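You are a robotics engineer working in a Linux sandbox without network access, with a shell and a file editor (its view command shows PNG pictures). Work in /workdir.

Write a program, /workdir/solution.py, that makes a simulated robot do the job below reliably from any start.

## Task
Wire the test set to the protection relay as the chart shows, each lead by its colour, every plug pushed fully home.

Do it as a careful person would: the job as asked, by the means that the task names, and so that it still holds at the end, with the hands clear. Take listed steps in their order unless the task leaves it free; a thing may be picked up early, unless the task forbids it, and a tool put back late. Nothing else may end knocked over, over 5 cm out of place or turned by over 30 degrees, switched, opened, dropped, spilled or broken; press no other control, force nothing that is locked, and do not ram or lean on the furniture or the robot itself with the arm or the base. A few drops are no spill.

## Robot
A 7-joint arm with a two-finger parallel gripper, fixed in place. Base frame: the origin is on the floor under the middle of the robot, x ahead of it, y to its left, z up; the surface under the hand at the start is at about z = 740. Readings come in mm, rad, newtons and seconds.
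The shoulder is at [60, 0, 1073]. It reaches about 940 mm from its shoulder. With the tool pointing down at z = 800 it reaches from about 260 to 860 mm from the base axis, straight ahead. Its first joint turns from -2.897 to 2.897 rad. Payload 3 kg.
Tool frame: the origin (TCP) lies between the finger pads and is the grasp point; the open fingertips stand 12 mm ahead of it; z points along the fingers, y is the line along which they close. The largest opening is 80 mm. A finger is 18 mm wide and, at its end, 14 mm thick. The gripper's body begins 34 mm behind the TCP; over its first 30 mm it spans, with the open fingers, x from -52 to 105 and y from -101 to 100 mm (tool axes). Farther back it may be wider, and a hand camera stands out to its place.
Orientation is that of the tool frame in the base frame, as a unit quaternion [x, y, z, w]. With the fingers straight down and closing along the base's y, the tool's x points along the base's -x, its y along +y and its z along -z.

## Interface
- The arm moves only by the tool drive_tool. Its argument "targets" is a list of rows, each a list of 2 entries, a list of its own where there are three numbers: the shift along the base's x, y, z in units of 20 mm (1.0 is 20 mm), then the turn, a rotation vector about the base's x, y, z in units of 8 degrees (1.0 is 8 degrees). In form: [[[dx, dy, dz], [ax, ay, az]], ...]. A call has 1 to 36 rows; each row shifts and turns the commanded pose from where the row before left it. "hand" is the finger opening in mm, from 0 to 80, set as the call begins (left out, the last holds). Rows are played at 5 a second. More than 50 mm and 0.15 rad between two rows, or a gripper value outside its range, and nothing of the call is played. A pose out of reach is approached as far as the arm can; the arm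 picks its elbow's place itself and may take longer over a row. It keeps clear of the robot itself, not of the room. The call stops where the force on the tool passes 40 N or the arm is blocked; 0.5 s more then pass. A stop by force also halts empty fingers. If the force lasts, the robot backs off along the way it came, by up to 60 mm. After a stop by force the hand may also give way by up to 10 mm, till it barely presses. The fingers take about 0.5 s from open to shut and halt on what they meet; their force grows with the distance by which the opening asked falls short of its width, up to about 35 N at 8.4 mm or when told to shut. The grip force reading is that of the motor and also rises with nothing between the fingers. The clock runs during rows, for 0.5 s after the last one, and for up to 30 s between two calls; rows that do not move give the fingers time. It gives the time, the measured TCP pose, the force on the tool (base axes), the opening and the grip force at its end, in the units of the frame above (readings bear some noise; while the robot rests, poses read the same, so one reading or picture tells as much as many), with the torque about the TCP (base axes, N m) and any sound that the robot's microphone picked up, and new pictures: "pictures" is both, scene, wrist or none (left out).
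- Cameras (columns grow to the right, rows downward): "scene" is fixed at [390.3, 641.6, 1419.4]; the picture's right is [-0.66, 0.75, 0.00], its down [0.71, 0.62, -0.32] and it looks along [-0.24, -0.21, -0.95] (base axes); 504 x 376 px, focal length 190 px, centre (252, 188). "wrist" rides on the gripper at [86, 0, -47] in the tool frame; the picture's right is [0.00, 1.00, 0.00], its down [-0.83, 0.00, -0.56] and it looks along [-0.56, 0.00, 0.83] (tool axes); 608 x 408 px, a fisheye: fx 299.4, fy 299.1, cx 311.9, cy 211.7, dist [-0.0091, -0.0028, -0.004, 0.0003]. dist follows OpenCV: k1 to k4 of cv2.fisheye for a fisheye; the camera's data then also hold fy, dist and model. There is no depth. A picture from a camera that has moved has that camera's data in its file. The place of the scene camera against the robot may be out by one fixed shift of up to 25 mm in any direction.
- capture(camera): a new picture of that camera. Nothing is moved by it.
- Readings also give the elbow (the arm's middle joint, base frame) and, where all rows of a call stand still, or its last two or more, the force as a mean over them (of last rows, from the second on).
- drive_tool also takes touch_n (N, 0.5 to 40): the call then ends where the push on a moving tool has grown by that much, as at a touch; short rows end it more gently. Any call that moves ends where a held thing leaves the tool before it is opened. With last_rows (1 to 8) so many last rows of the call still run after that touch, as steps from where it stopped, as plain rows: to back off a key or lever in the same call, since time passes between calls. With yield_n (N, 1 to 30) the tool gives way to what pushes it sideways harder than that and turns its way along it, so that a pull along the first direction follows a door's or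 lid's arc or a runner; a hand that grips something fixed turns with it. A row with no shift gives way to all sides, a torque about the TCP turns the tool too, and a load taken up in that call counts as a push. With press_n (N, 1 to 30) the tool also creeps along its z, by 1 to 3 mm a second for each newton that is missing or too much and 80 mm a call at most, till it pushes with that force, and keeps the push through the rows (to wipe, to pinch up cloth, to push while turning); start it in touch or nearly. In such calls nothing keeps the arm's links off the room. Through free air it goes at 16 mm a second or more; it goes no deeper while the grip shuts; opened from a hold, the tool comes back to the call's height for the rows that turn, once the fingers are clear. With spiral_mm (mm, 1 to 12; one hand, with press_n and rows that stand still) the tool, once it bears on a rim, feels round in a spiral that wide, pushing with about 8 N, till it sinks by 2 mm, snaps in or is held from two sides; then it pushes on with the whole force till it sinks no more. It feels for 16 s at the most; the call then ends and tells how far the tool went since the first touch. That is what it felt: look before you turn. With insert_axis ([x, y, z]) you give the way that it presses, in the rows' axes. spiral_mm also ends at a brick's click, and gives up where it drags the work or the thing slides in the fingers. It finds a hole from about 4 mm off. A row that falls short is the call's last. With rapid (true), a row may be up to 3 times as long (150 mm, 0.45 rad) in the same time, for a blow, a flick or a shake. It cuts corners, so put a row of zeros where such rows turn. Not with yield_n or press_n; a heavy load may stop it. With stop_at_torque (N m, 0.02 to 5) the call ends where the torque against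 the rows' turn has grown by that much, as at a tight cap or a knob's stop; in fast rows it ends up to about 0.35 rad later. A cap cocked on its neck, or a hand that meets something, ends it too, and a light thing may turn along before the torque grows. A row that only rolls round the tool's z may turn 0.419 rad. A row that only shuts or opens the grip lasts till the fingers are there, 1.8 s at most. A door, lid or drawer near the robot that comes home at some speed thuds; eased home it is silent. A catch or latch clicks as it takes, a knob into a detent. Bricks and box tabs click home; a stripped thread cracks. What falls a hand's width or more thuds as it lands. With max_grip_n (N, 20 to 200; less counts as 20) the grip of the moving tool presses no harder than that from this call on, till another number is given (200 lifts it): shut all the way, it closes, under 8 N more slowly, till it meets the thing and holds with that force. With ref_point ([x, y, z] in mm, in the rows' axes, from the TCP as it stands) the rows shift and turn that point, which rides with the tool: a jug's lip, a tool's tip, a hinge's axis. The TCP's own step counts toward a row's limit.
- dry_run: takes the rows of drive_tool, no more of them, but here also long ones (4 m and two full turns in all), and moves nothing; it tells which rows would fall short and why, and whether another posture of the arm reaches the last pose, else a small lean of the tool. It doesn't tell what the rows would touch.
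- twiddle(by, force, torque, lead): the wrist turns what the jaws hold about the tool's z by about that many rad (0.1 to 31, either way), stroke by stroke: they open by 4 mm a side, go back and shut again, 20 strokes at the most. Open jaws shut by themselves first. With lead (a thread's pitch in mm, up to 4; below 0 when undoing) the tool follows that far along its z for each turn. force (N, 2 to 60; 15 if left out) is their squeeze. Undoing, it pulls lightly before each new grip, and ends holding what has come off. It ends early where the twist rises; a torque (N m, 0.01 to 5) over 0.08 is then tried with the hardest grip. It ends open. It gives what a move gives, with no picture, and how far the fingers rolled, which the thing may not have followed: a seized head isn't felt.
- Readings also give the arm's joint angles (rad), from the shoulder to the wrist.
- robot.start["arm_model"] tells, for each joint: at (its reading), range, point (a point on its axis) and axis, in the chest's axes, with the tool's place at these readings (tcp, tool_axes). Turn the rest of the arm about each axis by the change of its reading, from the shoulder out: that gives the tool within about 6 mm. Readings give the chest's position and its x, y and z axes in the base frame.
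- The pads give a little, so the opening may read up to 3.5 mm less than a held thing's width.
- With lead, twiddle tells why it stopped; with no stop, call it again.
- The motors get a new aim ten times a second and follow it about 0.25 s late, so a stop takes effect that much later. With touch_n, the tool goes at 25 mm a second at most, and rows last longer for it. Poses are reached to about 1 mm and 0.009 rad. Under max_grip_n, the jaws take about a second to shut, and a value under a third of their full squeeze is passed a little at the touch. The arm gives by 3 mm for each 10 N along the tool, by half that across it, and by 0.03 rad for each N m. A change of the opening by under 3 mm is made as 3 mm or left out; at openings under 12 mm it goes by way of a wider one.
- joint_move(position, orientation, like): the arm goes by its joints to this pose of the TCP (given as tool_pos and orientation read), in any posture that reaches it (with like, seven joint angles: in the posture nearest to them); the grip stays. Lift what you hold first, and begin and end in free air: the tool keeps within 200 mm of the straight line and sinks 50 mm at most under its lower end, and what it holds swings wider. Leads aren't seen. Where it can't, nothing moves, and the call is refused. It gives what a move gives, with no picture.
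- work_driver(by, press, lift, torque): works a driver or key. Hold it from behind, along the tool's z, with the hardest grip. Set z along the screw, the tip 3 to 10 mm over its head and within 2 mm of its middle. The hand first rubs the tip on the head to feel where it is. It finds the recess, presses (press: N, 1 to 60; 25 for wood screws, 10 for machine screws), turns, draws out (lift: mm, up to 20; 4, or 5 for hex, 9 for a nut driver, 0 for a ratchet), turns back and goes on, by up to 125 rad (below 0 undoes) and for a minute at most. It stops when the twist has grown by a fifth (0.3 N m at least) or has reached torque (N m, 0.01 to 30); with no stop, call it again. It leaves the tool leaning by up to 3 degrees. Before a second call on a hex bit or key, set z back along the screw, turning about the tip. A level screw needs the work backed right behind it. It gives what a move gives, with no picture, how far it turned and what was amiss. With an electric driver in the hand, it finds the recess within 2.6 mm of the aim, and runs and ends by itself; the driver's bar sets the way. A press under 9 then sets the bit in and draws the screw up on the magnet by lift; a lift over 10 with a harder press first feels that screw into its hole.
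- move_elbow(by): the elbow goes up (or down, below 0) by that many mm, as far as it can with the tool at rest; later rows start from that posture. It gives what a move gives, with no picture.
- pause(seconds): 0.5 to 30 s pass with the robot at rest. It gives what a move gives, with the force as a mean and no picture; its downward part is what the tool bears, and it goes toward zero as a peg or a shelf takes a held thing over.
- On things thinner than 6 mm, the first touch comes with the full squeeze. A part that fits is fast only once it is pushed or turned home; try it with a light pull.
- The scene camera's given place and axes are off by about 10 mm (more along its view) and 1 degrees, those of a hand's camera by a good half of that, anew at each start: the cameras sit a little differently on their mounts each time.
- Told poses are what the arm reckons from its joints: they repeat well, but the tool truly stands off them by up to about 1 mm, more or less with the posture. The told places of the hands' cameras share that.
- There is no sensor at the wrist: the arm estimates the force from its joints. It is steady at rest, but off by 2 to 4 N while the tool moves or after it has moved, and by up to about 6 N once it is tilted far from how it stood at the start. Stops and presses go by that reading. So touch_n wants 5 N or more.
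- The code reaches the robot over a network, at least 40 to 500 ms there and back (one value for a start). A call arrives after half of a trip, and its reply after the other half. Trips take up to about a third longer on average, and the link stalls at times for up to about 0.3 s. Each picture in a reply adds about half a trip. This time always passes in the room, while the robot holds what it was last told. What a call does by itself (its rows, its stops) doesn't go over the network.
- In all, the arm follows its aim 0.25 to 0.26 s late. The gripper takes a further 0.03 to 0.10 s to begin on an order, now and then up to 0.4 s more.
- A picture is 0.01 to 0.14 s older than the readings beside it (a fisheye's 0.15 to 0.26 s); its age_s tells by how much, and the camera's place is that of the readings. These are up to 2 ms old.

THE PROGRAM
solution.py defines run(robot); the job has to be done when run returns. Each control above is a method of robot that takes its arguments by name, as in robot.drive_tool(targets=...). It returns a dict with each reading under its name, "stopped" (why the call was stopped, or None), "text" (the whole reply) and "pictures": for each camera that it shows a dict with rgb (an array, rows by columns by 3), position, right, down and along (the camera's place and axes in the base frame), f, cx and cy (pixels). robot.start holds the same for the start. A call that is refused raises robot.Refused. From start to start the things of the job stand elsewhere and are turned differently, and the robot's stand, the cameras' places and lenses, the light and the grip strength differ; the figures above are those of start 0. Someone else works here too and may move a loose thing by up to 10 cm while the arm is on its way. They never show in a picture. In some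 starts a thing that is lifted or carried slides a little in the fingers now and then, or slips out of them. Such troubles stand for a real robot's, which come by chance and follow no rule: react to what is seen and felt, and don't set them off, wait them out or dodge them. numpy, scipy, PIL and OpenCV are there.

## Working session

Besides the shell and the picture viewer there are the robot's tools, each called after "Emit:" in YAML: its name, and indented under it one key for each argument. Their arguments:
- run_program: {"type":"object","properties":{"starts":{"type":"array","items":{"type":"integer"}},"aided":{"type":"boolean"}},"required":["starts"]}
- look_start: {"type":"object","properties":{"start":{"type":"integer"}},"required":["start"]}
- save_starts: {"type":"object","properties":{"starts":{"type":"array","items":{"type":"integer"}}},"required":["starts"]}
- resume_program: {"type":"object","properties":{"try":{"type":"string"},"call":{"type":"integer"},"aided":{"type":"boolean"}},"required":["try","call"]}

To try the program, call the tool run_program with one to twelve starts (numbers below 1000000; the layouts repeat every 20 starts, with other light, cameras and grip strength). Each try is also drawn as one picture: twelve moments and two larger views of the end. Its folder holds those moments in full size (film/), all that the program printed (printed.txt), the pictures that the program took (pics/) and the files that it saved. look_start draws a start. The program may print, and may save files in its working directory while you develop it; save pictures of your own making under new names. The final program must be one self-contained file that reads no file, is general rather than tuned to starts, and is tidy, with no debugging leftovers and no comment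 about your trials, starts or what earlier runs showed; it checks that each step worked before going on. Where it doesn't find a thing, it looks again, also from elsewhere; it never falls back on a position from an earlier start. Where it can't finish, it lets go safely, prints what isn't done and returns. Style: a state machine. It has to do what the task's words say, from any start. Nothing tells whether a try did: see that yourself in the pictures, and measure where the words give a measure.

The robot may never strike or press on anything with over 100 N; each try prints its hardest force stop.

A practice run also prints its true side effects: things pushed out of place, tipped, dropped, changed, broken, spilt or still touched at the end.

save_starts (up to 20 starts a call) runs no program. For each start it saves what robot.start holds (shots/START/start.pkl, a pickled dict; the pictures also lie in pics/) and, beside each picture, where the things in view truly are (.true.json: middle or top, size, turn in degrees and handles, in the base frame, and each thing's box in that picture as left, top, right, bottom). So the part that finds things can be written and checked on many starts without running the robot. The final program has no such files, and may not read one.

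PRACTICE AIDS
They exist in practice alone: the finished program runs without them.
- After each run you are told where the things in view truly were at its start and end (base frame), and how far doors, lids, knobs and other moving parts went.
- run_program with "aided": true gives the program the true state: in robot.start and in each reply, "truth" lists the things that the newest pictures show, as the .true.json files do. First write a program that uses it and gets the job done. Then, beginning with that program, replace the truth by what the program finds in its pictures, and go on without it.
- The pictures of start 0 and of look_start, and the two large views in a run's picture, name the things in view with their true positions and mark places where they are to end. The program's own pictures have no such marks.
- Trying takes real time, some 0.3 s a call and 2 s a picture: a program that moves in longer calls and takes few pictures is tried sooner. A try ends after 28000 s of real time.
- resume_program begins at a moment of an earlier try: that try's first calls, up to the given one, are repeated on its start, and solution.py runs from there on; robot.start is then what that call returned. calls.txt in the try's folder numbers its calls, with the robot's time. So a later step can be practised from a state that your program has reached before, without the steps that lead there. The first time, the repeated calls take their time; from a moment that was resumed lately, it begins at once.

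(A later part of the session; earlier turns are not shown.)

```bash
cd /workdir; cat src/h_job.py src/z_dev.py; cat my/build.sh my/lib.py my/tile.py
```

```text
# ---------------------------------------------------------------- the job

TEST_SET, RELAY = 0, 1
CASE_NAMES = ("test set", "relay")
MAX_STATES = 700
MAX_FAULTS = 7          # for one lead
CARRY_HEIGHT = 88.0     # of a carried plug over the bench: above the seated ones
PUSH = 30.0             # N


def note(*words):
    pass


class Wiring:
    """The state machine. Each state is a method that does one step, checks it and returns the next state."""

    def __init__(self, robot):
        self.arm = Arm(robot)
        self.mount = np.zeros(6)
        self.bench = BENCH_Z
        self.cases = None
        self.socket_views = []
        self.sockets = {}           # (colour, case) -> socket index
        self.seated = set()         # (colour, case)
        self.faults = [0] * len(COLOURS)
        self.views = []
        self.loose = []
        self.grip = None
        self.goal = None            # (colour, case) of the plug in work
        self.held = None            # the held plug's middle and axis in the tool's frame
        self.problem = None

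    def run(self):
        state = self.search
        for _ in range(MAX_STATES):
            note(state.__name__)
            state = state()
            if state is None:
                return
        self.problem = "it took too many steps"
        self.finish()

    # ------------------------------------------------------------ looking

    @property
    def middle(self):
        """The frame between the two rows of sockets."""
        one, other = self.cases
        return Case((one.centre + other.centre) / 2, one.yaw + wrap(other.yaw - one.yaw) / 2)

    def look(self, camera, yaw, tilt, **options):
        """A picture with the camera at this place, which is well above the cases."""
        axes = hand_axes(yaw, tilt)
        position = camera - axes @ CAMERA_PLACE
        self.rise()
        if self.arm.elbow_astray() and min(position[2], self.arm.position[2]) > self.bench + 185:
            self.arm.swing_to(position, axes)
        return View(self.arm.picture_from((position, axes), **options), self.mount)

    def look_down(self, spot, height, tilt=-15.0):
        view = self.look(spot * [1, 1, 0] + (self.bench + height) * UP, self.middle.yaw, tilt)
        view.labels = label_pixels(view, self.cases, (self.arm.position, self.arm.axes), self.arm.gap)
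        return view

    def rise(self, height=112.0):
        """Take the fingers straight up until they are above the cases."""
        missing = self.bench + height - self.arm.position[2]
        if missing > 5:
            self.arm.move((self.arm.position + missing * UP, None), step=30.0)

    def region(self, centre, ahead, left):
        """A grid of points at the height of a lying plug, round a centre."""
        ahead, left = np.meshgrid(np.arange(*ahead, 2.0), np.arange(*left, 2.0), indexing="ij")
        return Case(centre, self.middle.yaw).at(ahead, left, self.bench + PLUG_HALF - centre[2])

    def clutter(self):
        seated = [self.plug_at_home(end) for end in self.seated]
        return Clutter(self.views, self.loose, seated, self.cases, self.bench)

    def plug_at_home(self, end):
        return seated_plug(end[0], self.cases[end[1]], self.sockets[end])

    def open_ends(self, colour):
        return [(colour, which) for which in (TEST_SET, RELAY) if (colour, which) not in self.seated]

    def fault(self, colour, what):
        self.faults[colour] += 1
        print(f"{COLOURS[colour]} lead: {what}")

    # ------------------------------------------------------------ getting to know the bench

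    def search(self):
        """Find both instruments, from the start's picture or by looking round."""
        test_set = find_test_set(View(self.arm.reply["pictures"]["wrist"], self.mount))
        start = bearing(self.arm.position)
        for reach, yaw in product((360.0, 460.0), sorted(range(-80, 81, 40), key=lambda y: abs(y - start))):
            if test_set is None:
                test_set = find_test_set(self.look(reach * heading(yaw) + (self.bench + 290) * UP, yaw, 15.0, hand=80))
            if test_set is not None:
                for left in (-140.0, -280.0, 140.0):
                    view = self.look(test_set.at(-220.0, left, 200.0), test_set.yaw, 12.0, hand=80)
                    test_set = find_test_set(view) or test_set
                    relay = find_relay(view, test_set)
                    if relay is not None:
                        self.cases = [test_set, relay]
                        return self.calibrate
                test_set = None
        self.problem = "the test set and the relay were not found"
        return self.finish

    def calibrate(self):
        """See the sockets with the hand turned in several ways; that gives their places and the camera's."""
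        for back in (-140.0, -160.0):
            for which, left, turn, tilt in ((0, -70, 30, 28), (0, 70, -30, 5), (1, 0, 0, 30), (1, 70, -30, 10), (1, -70, 30, 0)):
                case = self.cases[which]
                self.socket_views.append(self.look(case.at(back, left, 105.0 if tilt > 20 else 135.0), case.yaw + turn, tilt))
            mount, cases, error = calibrate(self.socket_views, self.cases, self.mount)
            note(mount.round(2), error)
            if error < 0.8:
                self.mount, self.cases = mount, cases
                self.bench = cases[0].centre[2] - SOCKET_HEIGHT
                return self.read_chart
        self.problem = "the sockets could not be measured"
        return self.finish

    def read_chart(self):
        """The chart names a relay terminal for each colour; on the test set a lead goes to the ring of its colour."""
        middle, relay = self.middle, self.cases[RELAY]
        numerals = relay_numerals(self.socket_views[2], relay)
        for ahead, left in ((-50, 0), (-90, 0), (-50, -80), (-50, 80), (-130, 0)):
            view = self.look(middle.at(ahead, left, 220.0), middle.yaw, 45.0)
            terminals = match_numerals(chart_numerals(view, middle.yaw), numerals)
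            if terminals is not None:
                for colour, terminal in enumerate(terminals):
                    self.sockets[colour, TEST_SET], self.sockets[colour, RELAY] = colour, terminal
                print("chart:", ", ".join(f"{name} to {t + 1}" for name, t in zip(COLOURS, terminals)))
                return self.touch_bench
            numerals = relay_numerals(self.look(relay.at(-150.0 + ahead / 5, left / 4, 105.0), relay.yaw, 30.0), relay)
        self.problem = "the chart could not be read"
        return self.finish

    def touch_bench(self):
        """Feel the bench at a bare spot: that fixes all heights better than the pictures can."""
        middle = self.middle
        self.views = [self.look_down(middle.at(-190.0, left, 0.0), 270.0) for left in (-130.0, 130.0)]
        spots = self.region(middle.centre, (-220, -90), (-340, 340))
        bare = (steep_labels(self.views, spots - 4 * UP) == BARE).any(0)
        room = cv2.distanceTransform(np.pad(bare, 1).astype(np.uint8), cv2.DIST_L2, 3)[1:-1, 1:-1]
        spot = spots[np.unravel_index(room.argmax(), room.shape)] * [1, 1, 0] + (self.bench + fingertip_drop(TILT)) * UP
        axes = hand_axes(middle.yaw, TILT)
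        self.arm.move((spot + 100 * UP, axes), (spot + 12 * UP, axes), hand=0)
        self.arm.move((spot - 6 * UP, axes), step=2.0, touch_n=6)
        felt = self.arm.position[2] - fingertip_drop(TILT)
        note(f"bench seen {self.bench:.1f} felt {felt:.1f}", self.arm.reply["contact_force"])
        if self.arm.reply["stopped"] and abs(felt - self.bench) < 4:
            self.bench = felt
            self.mount, self.cases, _ = calibrate(self.socket_views, self.cases, self.mount, felt)
        self.rise()
        return self.survey

    # ------------------------------------------------------------ one plug after another

    def survey(self):
        """Look over the bench and choose the next plug."""
        wanted = [c for c in range(len(COLOURS)) if self.open_ends(c) and self.faults[c] < MAX_FAULTS]
        if not wanted:
            return self.inspect
        middle = self.middle
        side = 1 if middle.local(self.arm.position)[1] > 0 else -1
        self.views = []
        for places in ([(-180, 260 * side), (-190, 0), (-180, -260 * side)],
                       [(-300, -200 * side), (-300, 130 * side), (-100, 360 * side), (-90, 130 * side),
                        (-90, -130 * side), (-100, -360 * side)]):
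            self.views += [self.look_down(middle.at(ahead, left, 0.0), 270.0) for ahead, left in places]
            region = self.region(middle.centre, (-400, 150), (-520, 520))
            self.loose = [plug for colour in wanted
                          for plug in find_plugs(self.views, colour, region)[:len(self.open_ends(colour))]]
            choices = self.choices()
            if choices:
                _, self.grip, self.goal = min(choices, key=lambda choice: choice[0])
                return self.look_closely
        for colour in wanted:
            self.fault(colour, "no plug of it was found that can be taken")
        return self.inspect

    def choices(self):
        """(cost, grip, end) for each loose plug. Leads in the middle go first, since the others will lie across them."""
        clutter, middle, choices = self.clutter(), self.middle, []
        for plug in self.loose:
            grips = clutter.grips(plug)
            note(COLOURS[plug.colour], middle.local(plug.centre).round().tolist(), round(wrap(plug.yaw - middle.yaw)),
                 f"match {plug.match:.2f}", grips and f"cost {grips[0].cost:.1f}")
            if not grips:
                continue
            ends = self.open_ends(plug.colour)
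            pair = [p for p in self.loose if p.colour == plug.colour]
            for end in ends:
                home = self.plug_at_home(end).centre
                cost = grips[0].cost + 3 * self.faults[plug.colour]
                if len(ends) == 2:
                    toward = (home - middle.centre) @ middle.axes[:, 1]
                    crossed = any((plug.centre - p.centre) @ middle.axes[:, 1] * toward < 0 for p in pair)
                    cost += 4 + 0.015 * np.linalg.norm(home - plug.centre) + 3 * crossed
                    cost += 0.012 * abs(np.mean([middle.local(p.centre)[1] for p in pair]))
                choices.append((cost, grips[0], end))
        return choices

    def look_closely(self):
        """From straight above: measure the chosen plug and what lies round it."""
        seen = self.grip.plug
        view = self.look_down(seen.at(-6.0), 190.0)
        near = find_plugs([view], seen.colour, self.region(seen.centre, (-50, 50), (-50, 50)))
        near = [plug for plug in near if np.linalg.norm(plug.centre - seen.centre) < 14]
        if not near:
            self.fault(seen.colour, "its plug is not where it was seen")
            return self.survey
        self.views.append(view)
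        plug = settle_plug(self.views, near[0])
        self.loose = [plug if other is seen else other for other in self.loose]
        grips = self.clutter().grips(plug)
        if not grips:
            self.fault(seen.colour, "there is no room for the hand at its plug")
            return self.survey
        self.grip = grips[0]
        g = self.grip
        note(COLOURS[plug.colour], self.goal, plug.centre.round(1), f"yaw {plug.yaw:.0f} pitch {plug.pitch:.0f} match {plug.match:.2f}",
             f"along {g.along} skew {wrap(g.yaw - plug.yaw):.0f} tilt {g.tilt} cost {g.cost:.1f} pull {g.pull_back:.0f}")
        return self.grasp

    def grasp(self):
        """Come down round the plug, shut, and check the width of what is held."""
        arm, grip = self.arm, self.grip
        plug, axes = grip.plug, grip.axes
        if arm.move((grip.position + 100 * UP, axes), (grip.position + 55 * UP, axes), hand=grip.gap):
            arm.move((grip.position + 15 * UP, axes), step=5.0, touch_n=8)
        if not arm.reply["stopped"]:
            arm.move((grip.position, axes), step=4.0, touch_n=6)
        miss = arm.position - grip.position
        if miss[2] > 5.5 or np.linalg.norm(miss[:2]) > 3:
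            self.fault(plug.colour, "the hand met something on its way down")
            note(miss, arm.reply["text"])
            self.rise()
            return self.survey
        arm.set_gap(0)
        note("miss", miss.round(1), "gap", arm.gap)
        if not (10.3 if grip.direct else 1.5) < arm.gap < 12.8:
            self.fault(plug.colour, f"the fingers shut to {arm.gap:.0f} mm, not on the plug alone")
            return self.let_go
        lying = abs(plug.centre[2] - self.bench - PLUG_HALF) < 2.0 and abs(plug.pitch) < 4
        pinch = plug.at(float(grip.along))
        if lying:
            pinch[2] = self.bench + PLUG_HALF
        way = frame(grip.yaw + 180 * (abs(wrap(grip.yaw - plug.yaw)) > 90), 0.0 if lying else plug.pitch)[:, 0]
        self.held = ((pinch - grip.along * way - arm.position) @ arm.axes * [1, 0, 1], way @ arm.axes * [1, 0, 1])
        return self.carry if grip.direct else self.put_down

    def pose_for(self, centre, yaw, tilt):
        """The tool's pose that brings the held plug's middle to this place."""
        axes = hand_axes(yaw, tilt)
        return centre - axes @ self.held[0], axes

    def level_tilt(self):
        """The lean at which the held plug lies level."""
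        way = self.held[1]
        return float(np.degrees(np.arctan2(way[2], -way[0])))

    def lift_path(self, height):
        """Out from under cords, up, and away from the cases."""
        arm, grip, middle = self.arm, self.grip, self.middle
        position = arm.position + 2 * UP - grip.pull_back * heading(grip.yaw)
        path = [(position, None)]
        position = position * [1, 1, 0] + (self.bench + height + 9) * UP
        path.append((position, None))
        too_near = middle.local(position)[0] + 85
        if too_near > 0:
            path.append((position - too_near * middle.axes[:, 0], None))
        return path

    def carry(self):
        """Bring the plug over the seated ones and down in front of its socket."""
        arm, home = self.arm, self.plug_at_home(self.goal)
        tilt = np.clip(self.level_tilt(), 9.0, 24.0)
        above = home.at(-45.0) + (CARRY_HEIGHT - SOCKET_HEIGHT) * UP
        arrived = arm.move(*self.lift_path(CARRY_HEIGHT), step=15.0)
        arrived = arrived and arm.move(self.pose_for(above, home.yaw, tilt), step=20.0)
        arrived = arrived and arm.move(self.pose_for(home.at(-28.0), home.yaw, tilt), step=10.0, settle=2, pictures="wrist")
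        note("gap", arm.gap, arm.reply["contact_force"])
        if arm.gap < 9:
            self.fault(home.colour, "the plug slipped out of the fingers")
            return self.let_go
        if not arrived:
            self.fault(home.colour, "the plug could not be brought to its socket")
            return self.put_down
        return self.insert

    def insert(self):
        """Feel the plug into its socket and push it home."""
        arm, home = self.arm, self.plug_at_home(self.goal)
        tilt = np.clip(self.level_tilt(), 9.0, 24.0)
        goal, axes = self.pose_for(home.centre, home.yaw, tilt)
        arm.move((goal - 22 * heading(home.yaw), axes), step=4.0)
        arm.move((goal, axes), step=3.0, touch_n=6)
        first = (arm.position - goal) @ home.axes
        snapped = "snap" in arm.reply["text"]
        arm.drive([STILL] * 10, press_n=PUSH, spiral_mm=6, insert_axis=heading(home.yaw).tolist())
        snapped = snapped or "snap" in arm.reply["text"]
        off = (arm.position - goal) @ home.axes
        note("touch", first.round(1), "end", off.round(1), "snap", snapped, "gap", arm.gap, arm.reply["stopped"])
        if snapped:
            self.seated.add(self.goal)
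            return self.let_go
        self.fault(home.colour, "the plug did not go home")
        arm.move((arm.position - (off[0] + 30) * heading(home.yaw), None), step=5.0)
        self.grip.pull_back = 0.0
        return self.put_down

    def put_down(self):
        """Lay the held plug on a free spot, pointing toward the cases as far as the hand can turn."""
        arm, grip, facing = self.arm, self.grip, self.middle.yaw
        yaw = facing
        if self.held[1][0] > 0:
            yaw = facing + (YAW_LIMIT - 10) * np.sign(wrap(grip.yaw - facing) or 1.0)
        colour = grip.plug.colour
        tether = [self.plug_at_home(end).centre for end in self.seated if end[0] == colour]
        spot = self.clutter().free_place(arm.position, yaw, grip.plug, tether[0] if tether else None)
        note("to", self.middle.local(spot).round())
        position, axes = self.pose_for(spot, yaw, grip.tilt)
        position[2] = self.bench + fingertip_drop(grip.tilt) + 1.5
        height = max(60.0, arm.position[2] - self.bench + 25)
        arm.move(*self.lift_path(height), (position + height * UP, axes), (position + 18 * UP, axes), step=15.0)
        arm.move((position, axes), step=4.0, touch_n=6)
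        self.faults[colour] += 0.5
        return self.let_go

    def let_go(self):
        self.arm.set_gap(21)
        self.held = None
        self.rise()
        return self.survey

    # ------------------------------------------------------------ the end

    def inspect(self):
        """Look along both rows from above and measure how far each plug stands out."""
        for which, case in enumerate(self.cases):
            views = [self.look_down(case.at(-55.0, left, 0.0), 200.0) for left in (55.0, -55.0)]
            for end in sorted(self.seated):
                if end[1] == which:
                    home = self.plug_at_home(end)
                    fit = fit_plug(views, home, np.array([[*home.axes[:, 0], 0, 0], [*home.axes[:, 1], 0, 0]]), 0.05)
                    note(end, ((fit.centre - home.centre) @ home.axes).round(1), round(fit.match, 2))
        return self.finish

    def finish(self):
        """Leave the hand empty and clear of the work, and say what is not done."""
        if self.held is not None:
            self.put_down()
            self.let_go()
        self.rise(200.0)
        missing = [f"{name} lead at the {CASE_NAMES[which]}" for colour, name in enumerate(COLOURS)
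                   for which in (TEST_SET, RELAY) if (colour, which) not in self.seated]
        if missing:
            print("Not done:", "; ".join(missing) + (f" ({self.problem})" if self.problem else ""))
        else:
            print("All six leads are wired as the chart shows, every plug home.")
        return None


def run(robot):
    Wiring(robot).run()

import pickle as _pk, time as _tm, builtins as _bi, os as _os
_LOG=open('notes.txt','w'); _J=[]; _N=[0]; _T0=_tm.time()
def note(*w):
    _LOG.write(f"[{_N[0]} {_J[0].arm.reply.get('t',0):.0f}s] "+' '.join(str(x) for x in w)+'\n'); _LOG.flush()
def print(*w):
    note('!!',*w); _bi.print(*w)
class _Rob:
    def __init__(s,r): s._r=r
    def __getattr__(s,k):
        f=getattr(s._r,k)
        if k in('start','Refused'): return f
        def g(**kw):
            r=f(**kw); _N[0]+=1
            if r.get('pictures'):
                j=_J[0]; _os.makedirs('rec',exist_ok=True)
                _pk.dump(dict(r=r,mount=j.mount,cases=j.cases and [(c.centre,c.yaw) for c in j.cases],bench=j.bench,held=j.held,goal=j.goal,seated=set(j.seated),state=_J[1]),open(f'rec/{_N[0]:04d}.pkl','wb'))
            if r.get('stopped') and 'touch_n' not in kw and 'press_n' not in kw: note('STOP',r['stopped'],r['contact_force'])
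            for l in r['text'].split('\n'):
                if l.startswith('heard') and 'snap' not in l or 'out of reach' in l: note('TXT',l)
            return r
        return g
_n0=note
def note(*w):
    if len(w)==1 and hasattr(Wiring,str(w[0])): _J[1]=w[0]
    _n0(*w)
def run(robot):
    j=Wiring(_Rob(robot)); _J[:]=[j,'']; j.run()
    _bi.print('wall',round(_tm.time()-_T0))
cd /workdir/src; cat [a-h]_*.py z_dev.py > ../solution.py; python3 -m py_compile ../solution.py
import sys,pickle,time,glob,json,os
for f in sorted(glob.glob('/workdir/src/[a-h]_*.py')):
    exec(compile(open(f).read(),f,'exec'))
def tile(ims,cols,out='/workdir/my/t.png',sc=1):
    ims=[np.clip(i,0,255).astype(np.uint8) for i in ims]
    ims=[cv2.cvtColor(i,cv2.COLOR_GRAY2RGB) if i.ndim==2 else i for i in ims]
    if sc!=1: ims=[cv2.resize(i,None,fx=sc,fy=sc,interpolation=cv2.INTER_CUBIC if sc>1 else cv2.INTER_AREA) for i in ims]
    H=max(i.shape[0] for i in ims);W=max(i.shape[1] for i in ims)
    o=np.zeros(((len(ims)+cols-1)//cols*H,cols*W,3),np.uint8)
    for k,i in enumerate(ims): o[k//cols*H:k//cols*H+i.shape[0],k%cols*W:k%cols*W+i.shape[1]]=i
    cv2.imwrite(out,o[:,:,::-1])
DATA=[f'/workdir/runs/006_start{s}' for s in (0,2)]+sorted(glob.glob('/workdir/runs/008_*'))
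def data(d): return pickle.load(open(d+'/data.pkl','rb'))
CAM=np.array([86.3,0,-47.3])
PAL=np.array([[255,0,0],[255,230,0],[0,60,255],[0,0,0],[0,200,0],[255,255,255],[150,130,100],[120,0,120]])
def tool_of(v):
    A=np.array([[0,1,0],[-.8268,0,-.5625],[-.5625,0,.8268]]).T
    R=v.told_axes@A.T; return v.told_position-R@CAM,R
import sys,cv2,numpy as np
out=sys.argv[1]; cols=int(sys.argv[2]); sc=float(sys.argv[3]); fs=sys.argv[4:]
ims=[cv2.imread(f) for f in fs]
ims=[cv2.resize(i,None,fx=sc,fy=sc,interpolation=cv2.INTER_CUBIC if sc>1 else cv2.INTER_AREA) for i in ims]
H=max(i.shape[0] for i in ims);W=max(i.shape[1] for i in ims)
rows=(len(ims)+cols-1)//cols
o=np.zeros((rows*H,cols*W,3),np.uint8)
for k,(i,f) in enumerate(zip(ims,fs)):
    cv2.putText(i,f.split('/')[-1][:-4],(3,14),0,0.5,(0,255,255),1)
    o[k//cols*H:k//cols*H+i.shape[0],k%cols*W:k%cols*W+i.shape[1]]=i
cv2.imwrite(out,o)
```

Emit:
run_program:
  starts: [1,0,2,4]

```text
start 1: the program ran to its end; ended at 587 s after 243 calls; force stops 1, the hardest at 40 N; side effects: none; picture: runs/009_start1/film.png
truly, at the start (base frame, mm): red test lead middle [469.0, -156.0, 743.0]; red plug middle [608.0, -176.0, 746.0], turned -106.0 degrees; red plug middle [601.0, -221.0, 746.0], turned -106.0 degrees; yellow test lead middle [543.0, 172.0, 743.0]; yellow plug middle [679.0, 218.0, 746.0], turned -80.0 degrees; yellow plug middle [687.0, 173.0, 746.0], turned -80.0 degrees; blue test lead middle [354.0, -234.0, 742.0]; blue plug middle [503.0, -242.0, 746.0], turned -97.0 degrees; blue plug middle [483.0, -269.0, 746.0], turned -93.0 degrees; black test lead middle [418.0, -25.0, 743.0]; black plug middle [556.0, 12.0, 746.0], turned -84.0 degrees; black plug middle [561.0, -32.0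, 746.0], turned -84.0 degrees; green test lead middle [436.0, -349.0, 743.0]; green plug middle [577.0, -379.0, 746.0], turned -107.0 degrees; green plug middle [559.0, -419.0, 746.0], turned -119.0 degrees; white test lead middle [450.0, -89.0, 745.0]
truly, at the end (base frame, mm): red test lead middle [588.0, -223.0, 760.0]; red plug middle [653.0, -217.0, 747.0], turned 176.0 degrees; red plug middle [639.0, -261.0, 746.0], turned -8.0 degrees; yellow test lead middle [576.0, -96.0, 775.0]; yellow plug middle [655.0, 66.0, 785.0], turned -91.0 degrees; yellow plug middle [648.0, -261.0, 785.0], turned -90.0 degrees; blue test lead middle [555.0, -158.0, 772.0]; blue plug middle [654.0, 28.0, 785.0], turned -91.0 degrees; blue plug middle [648.0, -337.0, 785.0], turned -91.0 degrees; black test lead middle [522.0, -112.0, 759.0]; black plug middle [653.0, -10.0, 785.0], turned -92.0 degrees; black plug middle [648.0, -223.0, 785.0], turned -90.0 degrees; green test lead middle [544.0, -211.0, 762.0]; green plug middle [652.0, -48.0, 785.0], turned -91.0 degrees; green plug middle [648.0, -375.0, 785.0], turned -90.0 degrees; white test lead middle [530.0, -182.0, 764.0]
chart: red to 1, yellow to 3, blue to 5, black to 2, green to 6, white to 4
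blue lead: the plug did not go home
red lead: no plug of it was found that can be taken
Not done: red lead at the test set; red lead at the relay
wall 1260

start 0: the program ran to its end; ended at 572 s after 239 calls; force stops 0; side effects: none; picture: runs/009_start0/film.png
truly, at the start (base frame, mm): red test lead middle [370.0, 311.0, 743.0]; red plug middle [491.0, 388.0, 746.0], turned -66.0 degrees; red plug middle [509.0, 347.0, 746.0], turned -66.0 degrees; yellow test lead middle [183.0, 701.0, 742.0]; yellow plug middle [308.0, 773.0, 746.0], turned -69.0 degrees; yellow plug middle [324.0, 731.0, 746.0], turned -69.0 degrees; blue test lead middle [476.0, 198.0, 743.0]; blue plug middle [561.0, 314.0, 746.0], turned -45.0 degrees; blue plug middle [592.0, 282.0, 746.0], turned -45.0 degrees; black test lead middle [281.0, 416.0, 743.0]; black plug middle [335.0, 555.0, 746.0], turned -31.0 degrees; black plug middle [371.0, 520.0, 746.0], turned -24.0 degrees; green test lead middle [560.0, 73.0, 743.0]; green plug middle [587.0, 214.0, 746.0], turned -20.0 degrees; green plug middle [629.0, 199.0, 746.0], turned -20.0 degrees; white test lead middle [328.0, 382.0, 743.0]
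truly, at the end (base frame, mm): red test lead middle [427.0, 451.0, 756.0]; red plug middle [346.0, 629.0, 785.0], turned -43.0 degrees; red plug middle [636.0, 349.0, 746.0], turned -117.0 degrees; yellow test lead middle [441.0, 439.0, 772.0]; yellow plug middle [374.0, 603.0, 785.0], turned -43.0 degrees; yellow plug middle [607.0, 379.0, 785.0], turned -45.0 degrees; blue test lead middle [470.0, 380.0, 762.0]; blue plug middle [401.0, 577.0, 785.0], turned -43.0 degrees; blue plug middle [661.0, 326.0, 785.0], turned -45.0 degrees; black test lead middle [379.0, 426.0, 750.0]; black plug middle [429.0, 551.0, 785.0], turned -43.0 degrees; black plug middle [401.0, 555.0, 747.0], turned 7.0 degrees; green test lead middle [495.0, 345.0, 758.0]; green plug middle [456.0, 526.0, 785.0], turned -44.0 degrees; green plug middle [688.0, 299.0, 785.0], turned -45.0 degrees; white test lead middle [458.0, 338.0, 751.0]
chart: red to 1, yellow to 3, blue to 5, black to 2, green to 6, white to 4
black lead: the hand met something on its way down
white lead: the hand met something on its way down
white lead: the hand met something on its way down
white lead: the hand met something on its way down
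white lead: the hand met something on its way down
white lead: the hand met something on its way down
white lead: the hand met something on its way down
white lead: the hand met something on its way down
red lead: no plug of it was found that can be taken
black lead: no plug of it was found that can be taken
Not done: red lead at the relay; black lead at the relay; white lead at the test set
wall 1090

start 2: the program ran to its end; ended at 677 s after 275 calls; force stops 0; side effects: none; picture: runs/009_start2/film.png
truly, at the start (base frame, mm): red test lead middle [109.0, -413.0, 743.0]; red plug middle [230.0, -491.0, 746.0], turned -132.0 degrees; red plug middle [199.0, -525.0, 746.0], turned -132.0 degrees; yellow test lead middle [423.0, -151.0, 743.0]; yellow plug middle [473.0, -286.0, 746.0], turned -169.0 degrees; yellow plug middle [429.0, -295.0, 746.0], turned -169.0 degrees; blue test lead middle [36.0, -501.0, 743.0]; blue plug middle [165.0, -575.0, 746.0], turned -126.0 degrees; blue plug middle [136.0, -592.0, 746.0], turned -122.0 degrees; black test lead middle [272.0, -245.0, 743.0]; black plug middle [369.0, -350.0, 746.0], turned -146.0 degrees; black plug middle [332.0, -375.0, 746.0], turned -146.0 degrees; green test lead middle [4.0, -531.0, 743.0]; green plug middle [111.0, -644.0, 746.0], turned -140.0 degrees; green plug middle [58.0, -649.0, 746.0], turned -136.0 degrees; white test lead middle [200.0, -310.0, 743.0]
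truly, at the end (base frame, mm): red test lead middle [294.0, -394.0, 761.0]; red plug middle [476.0, -344.0, 785.0], turned -135.0 degrees; red plug middle [286.0, -558.0, 785.0], turned -133.0 degrees; yellow test lead middle [347.0, -267.0, 750.0]; yellow plug middle [420.0, -374.0, 746.0], turned -140.0 degrees; yellow plug middle [450.0, -371.0, 785.0], turned -135.0 degrees; blue test lead middle [278.0, -439.0, 758.0]; blue plug middle [227.0, -592.0, 746.0], turned 149.0 degrees; blue plug middle [423.0, -398.0, 785.0], turned 97.0 degrees; black test lead middle [246.0, -415.0, 757.0]; black plug middle [396.0, -425.0, 785.0], turned -135.0 degrees; black plug middle [260.0, -585.0, 785.0], turned -133.0 degrees; green test lead middle [229.0, -496.0, 773.0]; green plug middle [369.0, -452.0, 785.0], turned -135.0 degrees; green plug middle [157.0, -696.0, 785.0], turned -134.0 degrees; white test lead middle [235.0, -454.0, 760.0]
chart: red to 1, yellow to 3, blue to 5, black to 2, green to 6, white to 4
yellow lead: the plug did not go home
yellow lead: the hand met something on its way down
yellow lead: the hand met something on its way down
yellow lead: the hand met something on its way down
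yellow lead: the hand met something on its way down
yellow lead: the hand met something on its way down
yellow lead: the hand met something on its way down
blue lead: no plug of it was found that can be taken
Not done: yellow lead at the relay; blue lead at the relay
wall 1458

start 4: the program ran to its end; ended at 932 s after 354 calls; force stops 0; side effects: none; picture: runs/009_start4/film.png
truly, at the start (base frame, mm): red test lead middle [414.0, 318.0, 743.0]; red plug middle [552.0, 362.0, 746.0], turned -78.0 degrees; red plug middle [555.0, 325.0, 746.0], turned -77.0 degrees; yellow test lead middle [200.0, 488.0, 743.0]; blue test lead middle [484.0, 170.0, 743.0]; blue plug middle [594.0, 261.0, 746.0], turned -59.0 degrees; blue plug middle [617.0, 223.0, 746.0], turned -59.0 degrees; black test lead middle [300.0, 413.0, 743.0]; black plug middle [371.0, 538.0, 746.0], turned -38.0 degrees; black plug middle [406.0, 510.0, 746.0], turned -38.0 degrees; green test lead middle [547.0, 54.0, 743.0]; green plug middle [634.0, 169.0, 746.0], turned -46.0 degrees; green plug middle [665.0, 137.0, 746.0], turned -46.0 degrees; white test lead middle [387.0, 352.0, 745.0]; white plug middle [454.0, 471.0, 746.0], turned -41.0 degrees; white plug middle [499.0, 450.0, 746.0], turned -43.0 degrees
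truly, at the end (base frame, mm): red test lead middle [438.0, 419.0, 769.0]; red plug middle [591.0, 404.0, 785.0], turned -49.0 degrees; red plug middle [397.0, 601.0, 785.0], turned -44.0 degrees; yellow test lead middle [316.0, 479.0, 750.0]; yellow plug middle [421.0, 550.0, 746.0], turned -60.0 degrees; yellow plug middle [424.0, 574.0, 785.0], turned -45.0 degrees; blue test lead middle [496.0, 348.0, 774.0]; blue plug middle [450.0, 547.0, 785.0], turned -46.0 degrees; blue plug middle [690.0, 288.0, 785.0], turned -50.0 degrees; black test lead middle [475.0, 392.0, 763.0]; black plug middle [477.0, 520.0, 785.0], turned -45.0 degrees; black plug middle [616.0, 375.0, 785.0], turned -49.0 degrees; green test lead middle [519.0, 315.0, 776.0]; green plug middle [504.0, 493.0, 785.0], turned -45.0 degrees; green plug middle [714.0, 260.0, 785.0], turned -50.0 degrees; white test lead middle [477.0, 371.0, 757.0]
chart: red to 1, yellow to 3, blue to 5, black to 2, green to 6, white to 4
white lead: the plug did not go home
yellow lead: the plug did not go home
yellow lead: the hand met something on its way down
green lead: the hand met something on its way down
white lead: the fingers shut to 16 mm, not on the plug alone
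red lead: the hand met something on its way down
yellow lead: the hand met something on its way down
yellow lead: the hand met something on its way down
yellow lead: the hand met something on its way down
red lead: the fingers shut to 0 mm, not on the plug alone
white lead: the hand met something on its way down
white lead: the hand met something on its way down
white lead: the hand met something on its way down
white lead: the hand met something on its way down
white lead: the hand met something on its way down
yellow lead: no plug of it was found that can be taken
Not done: yellow lead at the relay; white lead at the test set
wall 1926
```

```bash
cd /workdir; cat runs/009_start1/notes.txt | cut -c1-220 | head -220
```

```text
[0 0s] search
[1 2s] calibrate
[6 16s] [-4.49  2.83  3.79 -0.36  0.41  0.15] 0.14930140020524393
[6 16s] read_chart
[7 18s] !! chart: red to 1, yellow to 3, blue to 5, black to 2, green to 6, white to 4
[7 18s] touch_bench
[11 29s] bench seen 739.6 felt 740.2 [0.6, -1.4, 2.3]
[12 30s] survey
[15 38s] red [-61.0, -86.0, -39.0] -15 match 0.93 cost 14.1
[15 38s] red [-55.0, -41.0, -39.0] -15 match 0.93 cost 0.3
[15 38s] yellow [9.0, 353.0, -40.0] 10 match 0.87 cost 2.1
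[15 38s] yellow [14.0, 308.0, -39.0] 10 match 0.83 cost 19.6
[15 38s] blue [-178.0, -136.0, -39.0] -2 match 0.94 cost 11.7
[15 38s] blue [-158.0, -109.0, -39.0] -6 match 0.94 cost 15.3
[15 38s] black [-104.0, 102.0, -39.0] 7 match 0.85 cost 2.5
[15 38s] black [-110.0, 146.0, -39.0] 7 match 0.84 cost 4.3
[15 38s] green [-100.0, -285.0, -40.0] -28 match 0.92 cost 0.1
[15 38s] green [-82.0, -245.0, -40.0] -16 match 0.92 cost 1.4
[15 38s] white [-87.0, 7.0, -38.0] -7 match 0.91 cost 10.6
[15 38s] white [-62.0, 47.0, -38.0] -2 match 0.90 cost 2.5
[15 38s] look_closely
[16 43s] white (5, 0) [602.3 -87.2 749.6] yaw -3 pitch 0 match 0.92 along -13 skew 0 tilt 12.0 cost 2.6 pull 0
[16 43s] grasp
[20 51s] miss [ 0.3 -0.1  0.2] gap 11.4
[20 51s] carry
[23 56s] gap 11.4 [-0.2, -1.8, 1.9]
[23 56s] insert
[26 65s] touch [-18.7   0.2  -0.1] end [0.8 0.  3.9] snap True gap 11.4 stopped in row 10: it sank and bears again, or is held from two sides; the commanded pose is now the measured one
[26 65s] let_go
[28 67s] survey
[31 75s] red [-61.0, -86.0, -39.0] -15 match 0.94 cost 14.2
[31 75s] red [-55.0, -40.0, -39.0] -16 match 0.92 cost 2.6
[31 75s] yellow [8.0, 353.0, -39.0] 10 match 0.85 cost 2.1
[31 75s] yellow [14.0, 308.0, -39.0] 10 match 0.81 cost 19.5
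[31 75s] blue [-158.0, -109.0, -39.0] -6 match 0.95 cost 15.2
[31 75s] blue [-177.0, -136.0, -39.0] -2 match 0.94 cost 12.1
[31 75s] black [-104.0, 102.0, -39.0] 7 match 0.85 cost 2.0
[31 75s] black [-110.0, 146.0, -39.0] 7 match 0.84 cost 4.1
[31 75s] green [-100.0, -285.0, -40.0] -28 match 0.93 cost 0.1
[31 75s] green [-82.0, -245.0, -39.0] -16 match 0.92 cost 1.5
[31 75s] white [-82.0, 5.0, -38.0] 1 match 0.90 cost 0.1
[31 75s] look_closely
[32 80s] white (5, 1) [ 580.9 -128.2  751.1] yaw 0 pitch -1 match 0.91 along -13 skew 0 tilt 12.0 cost 10.6 pull 52
[32 80s] grasp
[36 88s] miss [-0.7 -0.4  0.1] gap 11.4
[36 88s] carry
[39 95s] gap 11.4 [0.1, -2.2, 0.7]
[39 95s] insert
[42 104s] touch [-18.4  -0.6   0.1] end [ 1.2 -0.9  5.1] snap True gap 11.4 stopped in row 10: it sank and bears again, or is held from two sides; the commanded pose is now the measured one
[42 104s] let_go
[44 106s] survey
[47 114s] red [-28.0, -108.0, -39.0] -38 match 0.83 cost 14.5
[47 114s] red [-9.0, -83.0, -39.0] 90 match 0.79 []
[47 114s] yellow [8.0, 353.0, -39.0] 10 match 0.82 cost 2.1
[47 114s] yellow [14.0, 307.0, -38.0] 9 match 0.81 cost 17.9
[47 114s] blue [-160.0, -112.0, -39.0] -6 match 0.92 cost 13.5
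[47 114s] blue [-178.0, -137.0, -39.0] -2 match 0.78 cost 32.7
[47 114s] black [-104.0, 101.0, -40.0] 7 match 0.85 cost 2.0
[47 114s] black [-110.0, 146.0, -39.0] 7 match 0.84 cost 4.2
[47 114s] green [-100.0, -285.0, -40.0] -28 match 0.92 cost 0.1
[47 114s] green [-83.0, -245.0, -40.0] -16 match 0.92 cost 2.2
[47 114s] look_closely
[48 120s] green (4, 1) [ 559.7 -417.9  746.2] yaw -29 pitch -2 match 0.90 along -10 skew 0 tilt 12.0 cost 0.1 pull 0
[48 120s] grasp
[52 128s] miss [ 0.2  0.3 -0.4] gap 11.4
[52 128s] carry
[55 134s] gap 11.4 [0.1, -2.2, 0.8]
[55 134s] insert
[58 140s] touch [-10.6   0.4  -0.1] end [ 1.1 -0.4  0. ] snap True gap 11.4 stopped in row 10: it sank and bears again, or is held from two sides; the commanded pose is now the measured one
[58 140s] let_go
[60 143s] survey
[63 150s] red [-28.0, -108.0, -39.0] -38 match 0.83 cost 14.5
[63 150s] red [-9.0, -92.0, -39.0] -90 match 0.81 []
[63 150s] yellow [8.0, 353.0, -39.0] 9 match 0.84 cost 2.1
[63 150s] yellow [14.0, 308.0, -38.0] 10 match 0.82 cost 19.2
[63 150s] blue [-159.0, -112.0, -39.0] -6 match 0.92 cost 13.5
[63 150s] blue [-178.0, -137.0, -40.0] -2 match 0.78 cost 30.7
[63 150s] black [-104.0, 101.0, -40.0] 7 match 0.85 cost 2.1
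[63 150s] black [-110.0, 146.0, -39.0] 7 match 0.84 cost 4.4
[63 150s] green [-52.0, -238.0, -40.0] -26 match 0.84 cost 16.4
[63 150s] look_closely
[64 154s] black (3, 1) [561.2 -31.3 744.3] yaw 6 pitch -1 match 0.90 along -10 skew 0 tilt 12.0 cost 0.1 pull 0
[64 154s] grasp
[68 162s] miss [ 0.4 -0.1  0.1] gap 11.4
[68 162s] carry
[71 169s] gap 11.4 [1.1, -2.3, 1.7]
[71 169s] insert
[74 175s] touch [-10.1  -0.1   0. ] end [ 1.  -0.1  0.1] snap True gap 11.4 stopped in row 10: it sank and bears again, or is held from two sides; the commanded pose is now the measured one
[74 175s] let_go
[76 178s] survey
[79 185s] red [-27.0, -108.0, -38.0] -38 match 0.79 cost 27.1
[79 185s] red [-7.0, -95.0, -43.0] -92 match 0.75 []
[79 185s] yellow [9.0, 353.0, -40.0] 10 match 0.84 cost 2.1
[79 185s] yellow [16.0, 308.0, -39.0] 9 match 0.83 cost 20.1
[79 185s] blue [-159.0, -111.0, -40.0] -6 match 0.92 cost 13.5
[79 185s] blue [-177.0, -136.0, -40.0] -2 match 0.78 cost 31.2
[79 185s] black [-106.0, 146.0, -39.0] 47 match 0.84 cost 0.1
[79 185s] green [-53.0, -237.0, -40.0] -26 match 0.83 cost 16.1
[79 185s] look_closely
[80 189s] black (3, 0) [559.3  13.4 746.7] yaw 46 pitch 0 match 0.89 along -10 skew 0 tilt 12.0 cost 0.1 pull 0
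[80 189s] grasp
[84 198s] miss [ 0.6 -0.1  0.2] gap 11.6
[84 198s] carry
[87 204s] gap 11.6 [0.2, -3.5, -0.6]
[87 204s] insert
[90 211s] touch [-10.4  -0.3  -0.3] end [1.1 0.2 0.1] snap True gap 11.4 stopped in row 10: it sank and bears again, or is held from two sides; the commanded pose is now the measured one
[90 211s] let_go
[92 213s] survey
[95 220s] red [-26.0, -108.0, -39.0] -38 match 0.79 cost 28.1
[95 220s] red [-7.0, -95.0, -43.0] -91 match 0.74 []
[95 220s] yellow [8.0, 353.0, -39.0] 9 match 0.83 cost 2.1
[95 220s] yellow [13.0, 308.0, -38.0] 10 match 0.80 cost 17.6
[95 220s] blue [-159.0, -112.0, -40.0] -6 match 0.91 cost 13.5
[95 220s] blue [-177.0, -137.0, -40.0] -2 match 0.79 cost 32.3
[95 220s] green [-52.0, -237.0, -40.0] -26 match 0.84 cost 16.2
[95 220s] look_closely
[96 227s] yellow (1, 0) [678.8 218.4 749.8] yaw 10 pitch 2 match 0.89 along -10 skew -25 tilt 12.0 cost 2.1 pull 0
[96 227s] grasp
[100 235s] miss [-0.1  0.5 -0.3] gap 11.6
[100 235s] carry
[103 242s] gap 11.6 [0.5, -2.4, -0.2]
[103 242s] insert
[106 254s] touch [-20.6  -0.3  -0.7] end [-1.4 -0.   3.6] snap True gap 11.4 stopped in row 10: it sank and bears again, or is held from two sides; the commanded pose is now the measured one
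[106 254s] let_go
[108 256s] survey
[111 264s] red [-28.0, -108.0, -39.0] -38 match 0.79 cost 27.5
[111 264s] red [-7.0, -96.0, -43.0] -89 match 0.76 []
[111 264s] yellow [-27.0, 309.0, -40.0] 27 match 0.88 cost 2.9
[111 264s] blue [-159.0, -112.0, -39.0] -6 match 0.92 cost 13.5
[111 264s] blue [-178.0, -137.0, -39.0] -2 match 0.78 cost 30.6
[111 264s] green [-53.0, -237.0, -39.0] -26 match 0.85 cost 15.2
[111 264s] look_closely
[112 269s] yellow (1, 1) [642.2 174.7 748.3] yaw 26 pitch -0 match 0.87 along -13 skew -25 tilt 20.0 cost 3.4 pull 0
[112 269s] grasp
[116 277s] miss [-0.1 -0.1  0.5] gap 11.4
[116 277s] carry
[119 287s] gap 11.4 [1.2, -2.3, 0.8]
[119 287s] insert
[122 294s] touch [-17.5   0.3   0.2] end [1.6 0.  1.6] snap True gap 11.4 stopped in row 10: it sank and bears again, or is held from two sides; the commanded pose is now the measured one
[122 294s] let_go
[124 296s] survey
[127 304s] red [-28.0, -109.0, -38.0] -39 match 0.79 cost 46.9
[127 304s] red [-8.0, -94.0, -42.0] -93 match 0.73 []
[127 304s] blue [-159.0, -112.0, -39.0] -6 match 0.92 cost 13.5
[127 304s] blue [-178.0, -137.0, -40.0] -2 match 0.79 cost 32.2
[127 304s] green [-53.0, -237.0, -39.0] -26 match 0.85 cost 15.5
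[127 304s] look_closely
[128 309s] green (4, 0) [ 607.9 -371.4  746.7] yaw -27 pitch -1 match 0.83 along -26 skew 8 tilt 20.0 cost 14.8 pull 49
[128 309s] grasp
[132 317s] miss [ 0.6 -0.7  3.1] gap 2.0
[132 317s] put_down
[132 317s] to [-100. -280.  -39.]
[134 323s] let_go
[136 327s] survey
[140 336s] red [-26.0, -109.0, -39.0] -39 match 0.79 cost 41.7
[140 336s] red [-7.0, -95.0, -42.0] -92 match 0.72 []
[140 336s] blue [-159.0, -112.0, -39.0] -6 match 0.93 cost 13.5
[140 336s] blue [-177.0, -137.0, -40.0] -2 match 0.78 cost 31.5
[140 336s] green [-65.0, -304.0, -39.0] -33 match 0.91 cost 1.0
[140 336s] look_closely
[141 341s] green (4, 0) [ 593.4 -438.1  749.1] yaw -34 pitch -5 match 0.93 along -10 skew 0 tilt 20.0 cost 1.4 pull 0
[141 341s] grasp
[145 349s] miss [ 0.1  0.9 -0.5] gap 11.6
[145 349s] carry
[148 358s] gap 11.6 [-0.4, -2.8, 1.5]
[148 358s] insert
[151 367s] touch [-18.1  -0.    0.5] end [ 1.1 -0.3  2.4] snap True gap 11.6 stopped in row 10: it sank and bears again, or is held from two sides; the commanded pose is now the measured one
[151 367s] let_go
[153 370s] survey
[156 377s] red [-20.0, -110.0, -39.0] -71 match 0.76 []
[156 377s] blue [-165.0, -121.0, -39.0] -6 match 0.70 cost 28.4
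[156 377s] look_closely
[157 380s] blue (2, 1) [ 497.4 -253.2  746. ] yaw -6 pitch 0 match 0.72 along -34 skew 0 tilt 12.0 cost 16.2 pull 61
[157 380s] grasp
[161 388s] miss [ 0.1 -0.5  3. ] gap 2.4
[161 388s] put_down
[161 388s] to [-217. -154.  -39.]
[162 388s] STOP stopped in row 3: the force on the tool passed its limit at 40 N (the readings are from after the stop); the commanded pose is now the measured one [1.1, -2.8, 2.6]
[163 392s] let_go
[165 395s] survey
[168 402s] red [-20.0, -110.0, -38.0] -74 match 0.75 []
[168 402s] blue [-191.0, -137.0, -39.0] -3 match 0.90 cost 21.6
[168 402s] blue [-189.0, -116.0, -39.0] -6 match 0.85 cost 21.1
[168 402s] look_closely
[169 406s] blue (2, 1) [ 470.6 -268.6  746.8] yaw -3 pitch -0 match 0.92 along -34 skew 25 tilt 12.0 cost 17.9 pull 51
[169 406s] grasp
[173 414s] miss [-0.  -0.6  1.3] gap 4.4
[173 414s] put_down
[173 414s] to [-230. -168.  -39.]
[175 420s] let_go
[177 423s] survey
[180 430s] red [-20.0, -110.0, -37.0] -76 match 0.73 []
[180 430s] blue [-226.0, -169.0, -39.0] 2 match 0.95 cost 3.3
[180 430s] blue [-227.0, -127.0, -40.0] 8 match 0.92 cost 4.4
[180 430s] look_closely
[181 435s] blue (2, 1) [ 435.  -301.1  747. ] yaw 1 pitch -0 match 0.94 along -10 skew 0 tilt 12.0 cost 0.1 pull 0
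[181 435s] grasp
[185 442s] miss [ 0.2  0.  -0.2] gap 11.4
[185 442s] carry
[188 449s] gap 11.4 [1.6, -1.9, 0.6]
[188 449s] insert
[191 456s] touch [-10.3   0.1  -0.4] end [ 1.5 -0.2  0.1] snap True gap 11.4 stopped in row 10: it sank and bears again, or is held from two sides; the commanded pose is now the measured one
[191 456s] let_go
[193 458s] survey
[196 465s] red [-20.0, -111.0, -37.0] -76 match 0.74 []
[196 465s] blue [-209.0, -109.0, -39.0] 48 match 0.92 cost 1.1
[196 465s] look_closely
[197 469s] blue (2, 0) [ 452.9 -240.   746.5] yaw 47 pitch -1 match 0.93 along -10 skew 0 tilt 12.0 cost 1.1 pull 32
[197 469s] grasp
[201 477s] miss [-0.1 -0.5  0.1] gap 11.4
[201 477s] carry
[204 486s] gap 11.4 [0.5, -2.5, 0.9]
[204 486s] insert
[207 498s] touch [-4.8 -0.1 -0.3] end [-3.5  0.2  0.6] snap False gap 11.4 stopped in row 10: it sank and bears again, or is held from two sides; the commanded pose is now the measured one
[207 498s] !! blue lead: the plug did not go home
[208 500s] put_down
[208 500s] to [-165.   42.  -39.]
[210 507s] let_go
[212 510s] survey
[215 517s] red [-22.0, -124.0, -32.0] -79 match 0.74 []
```

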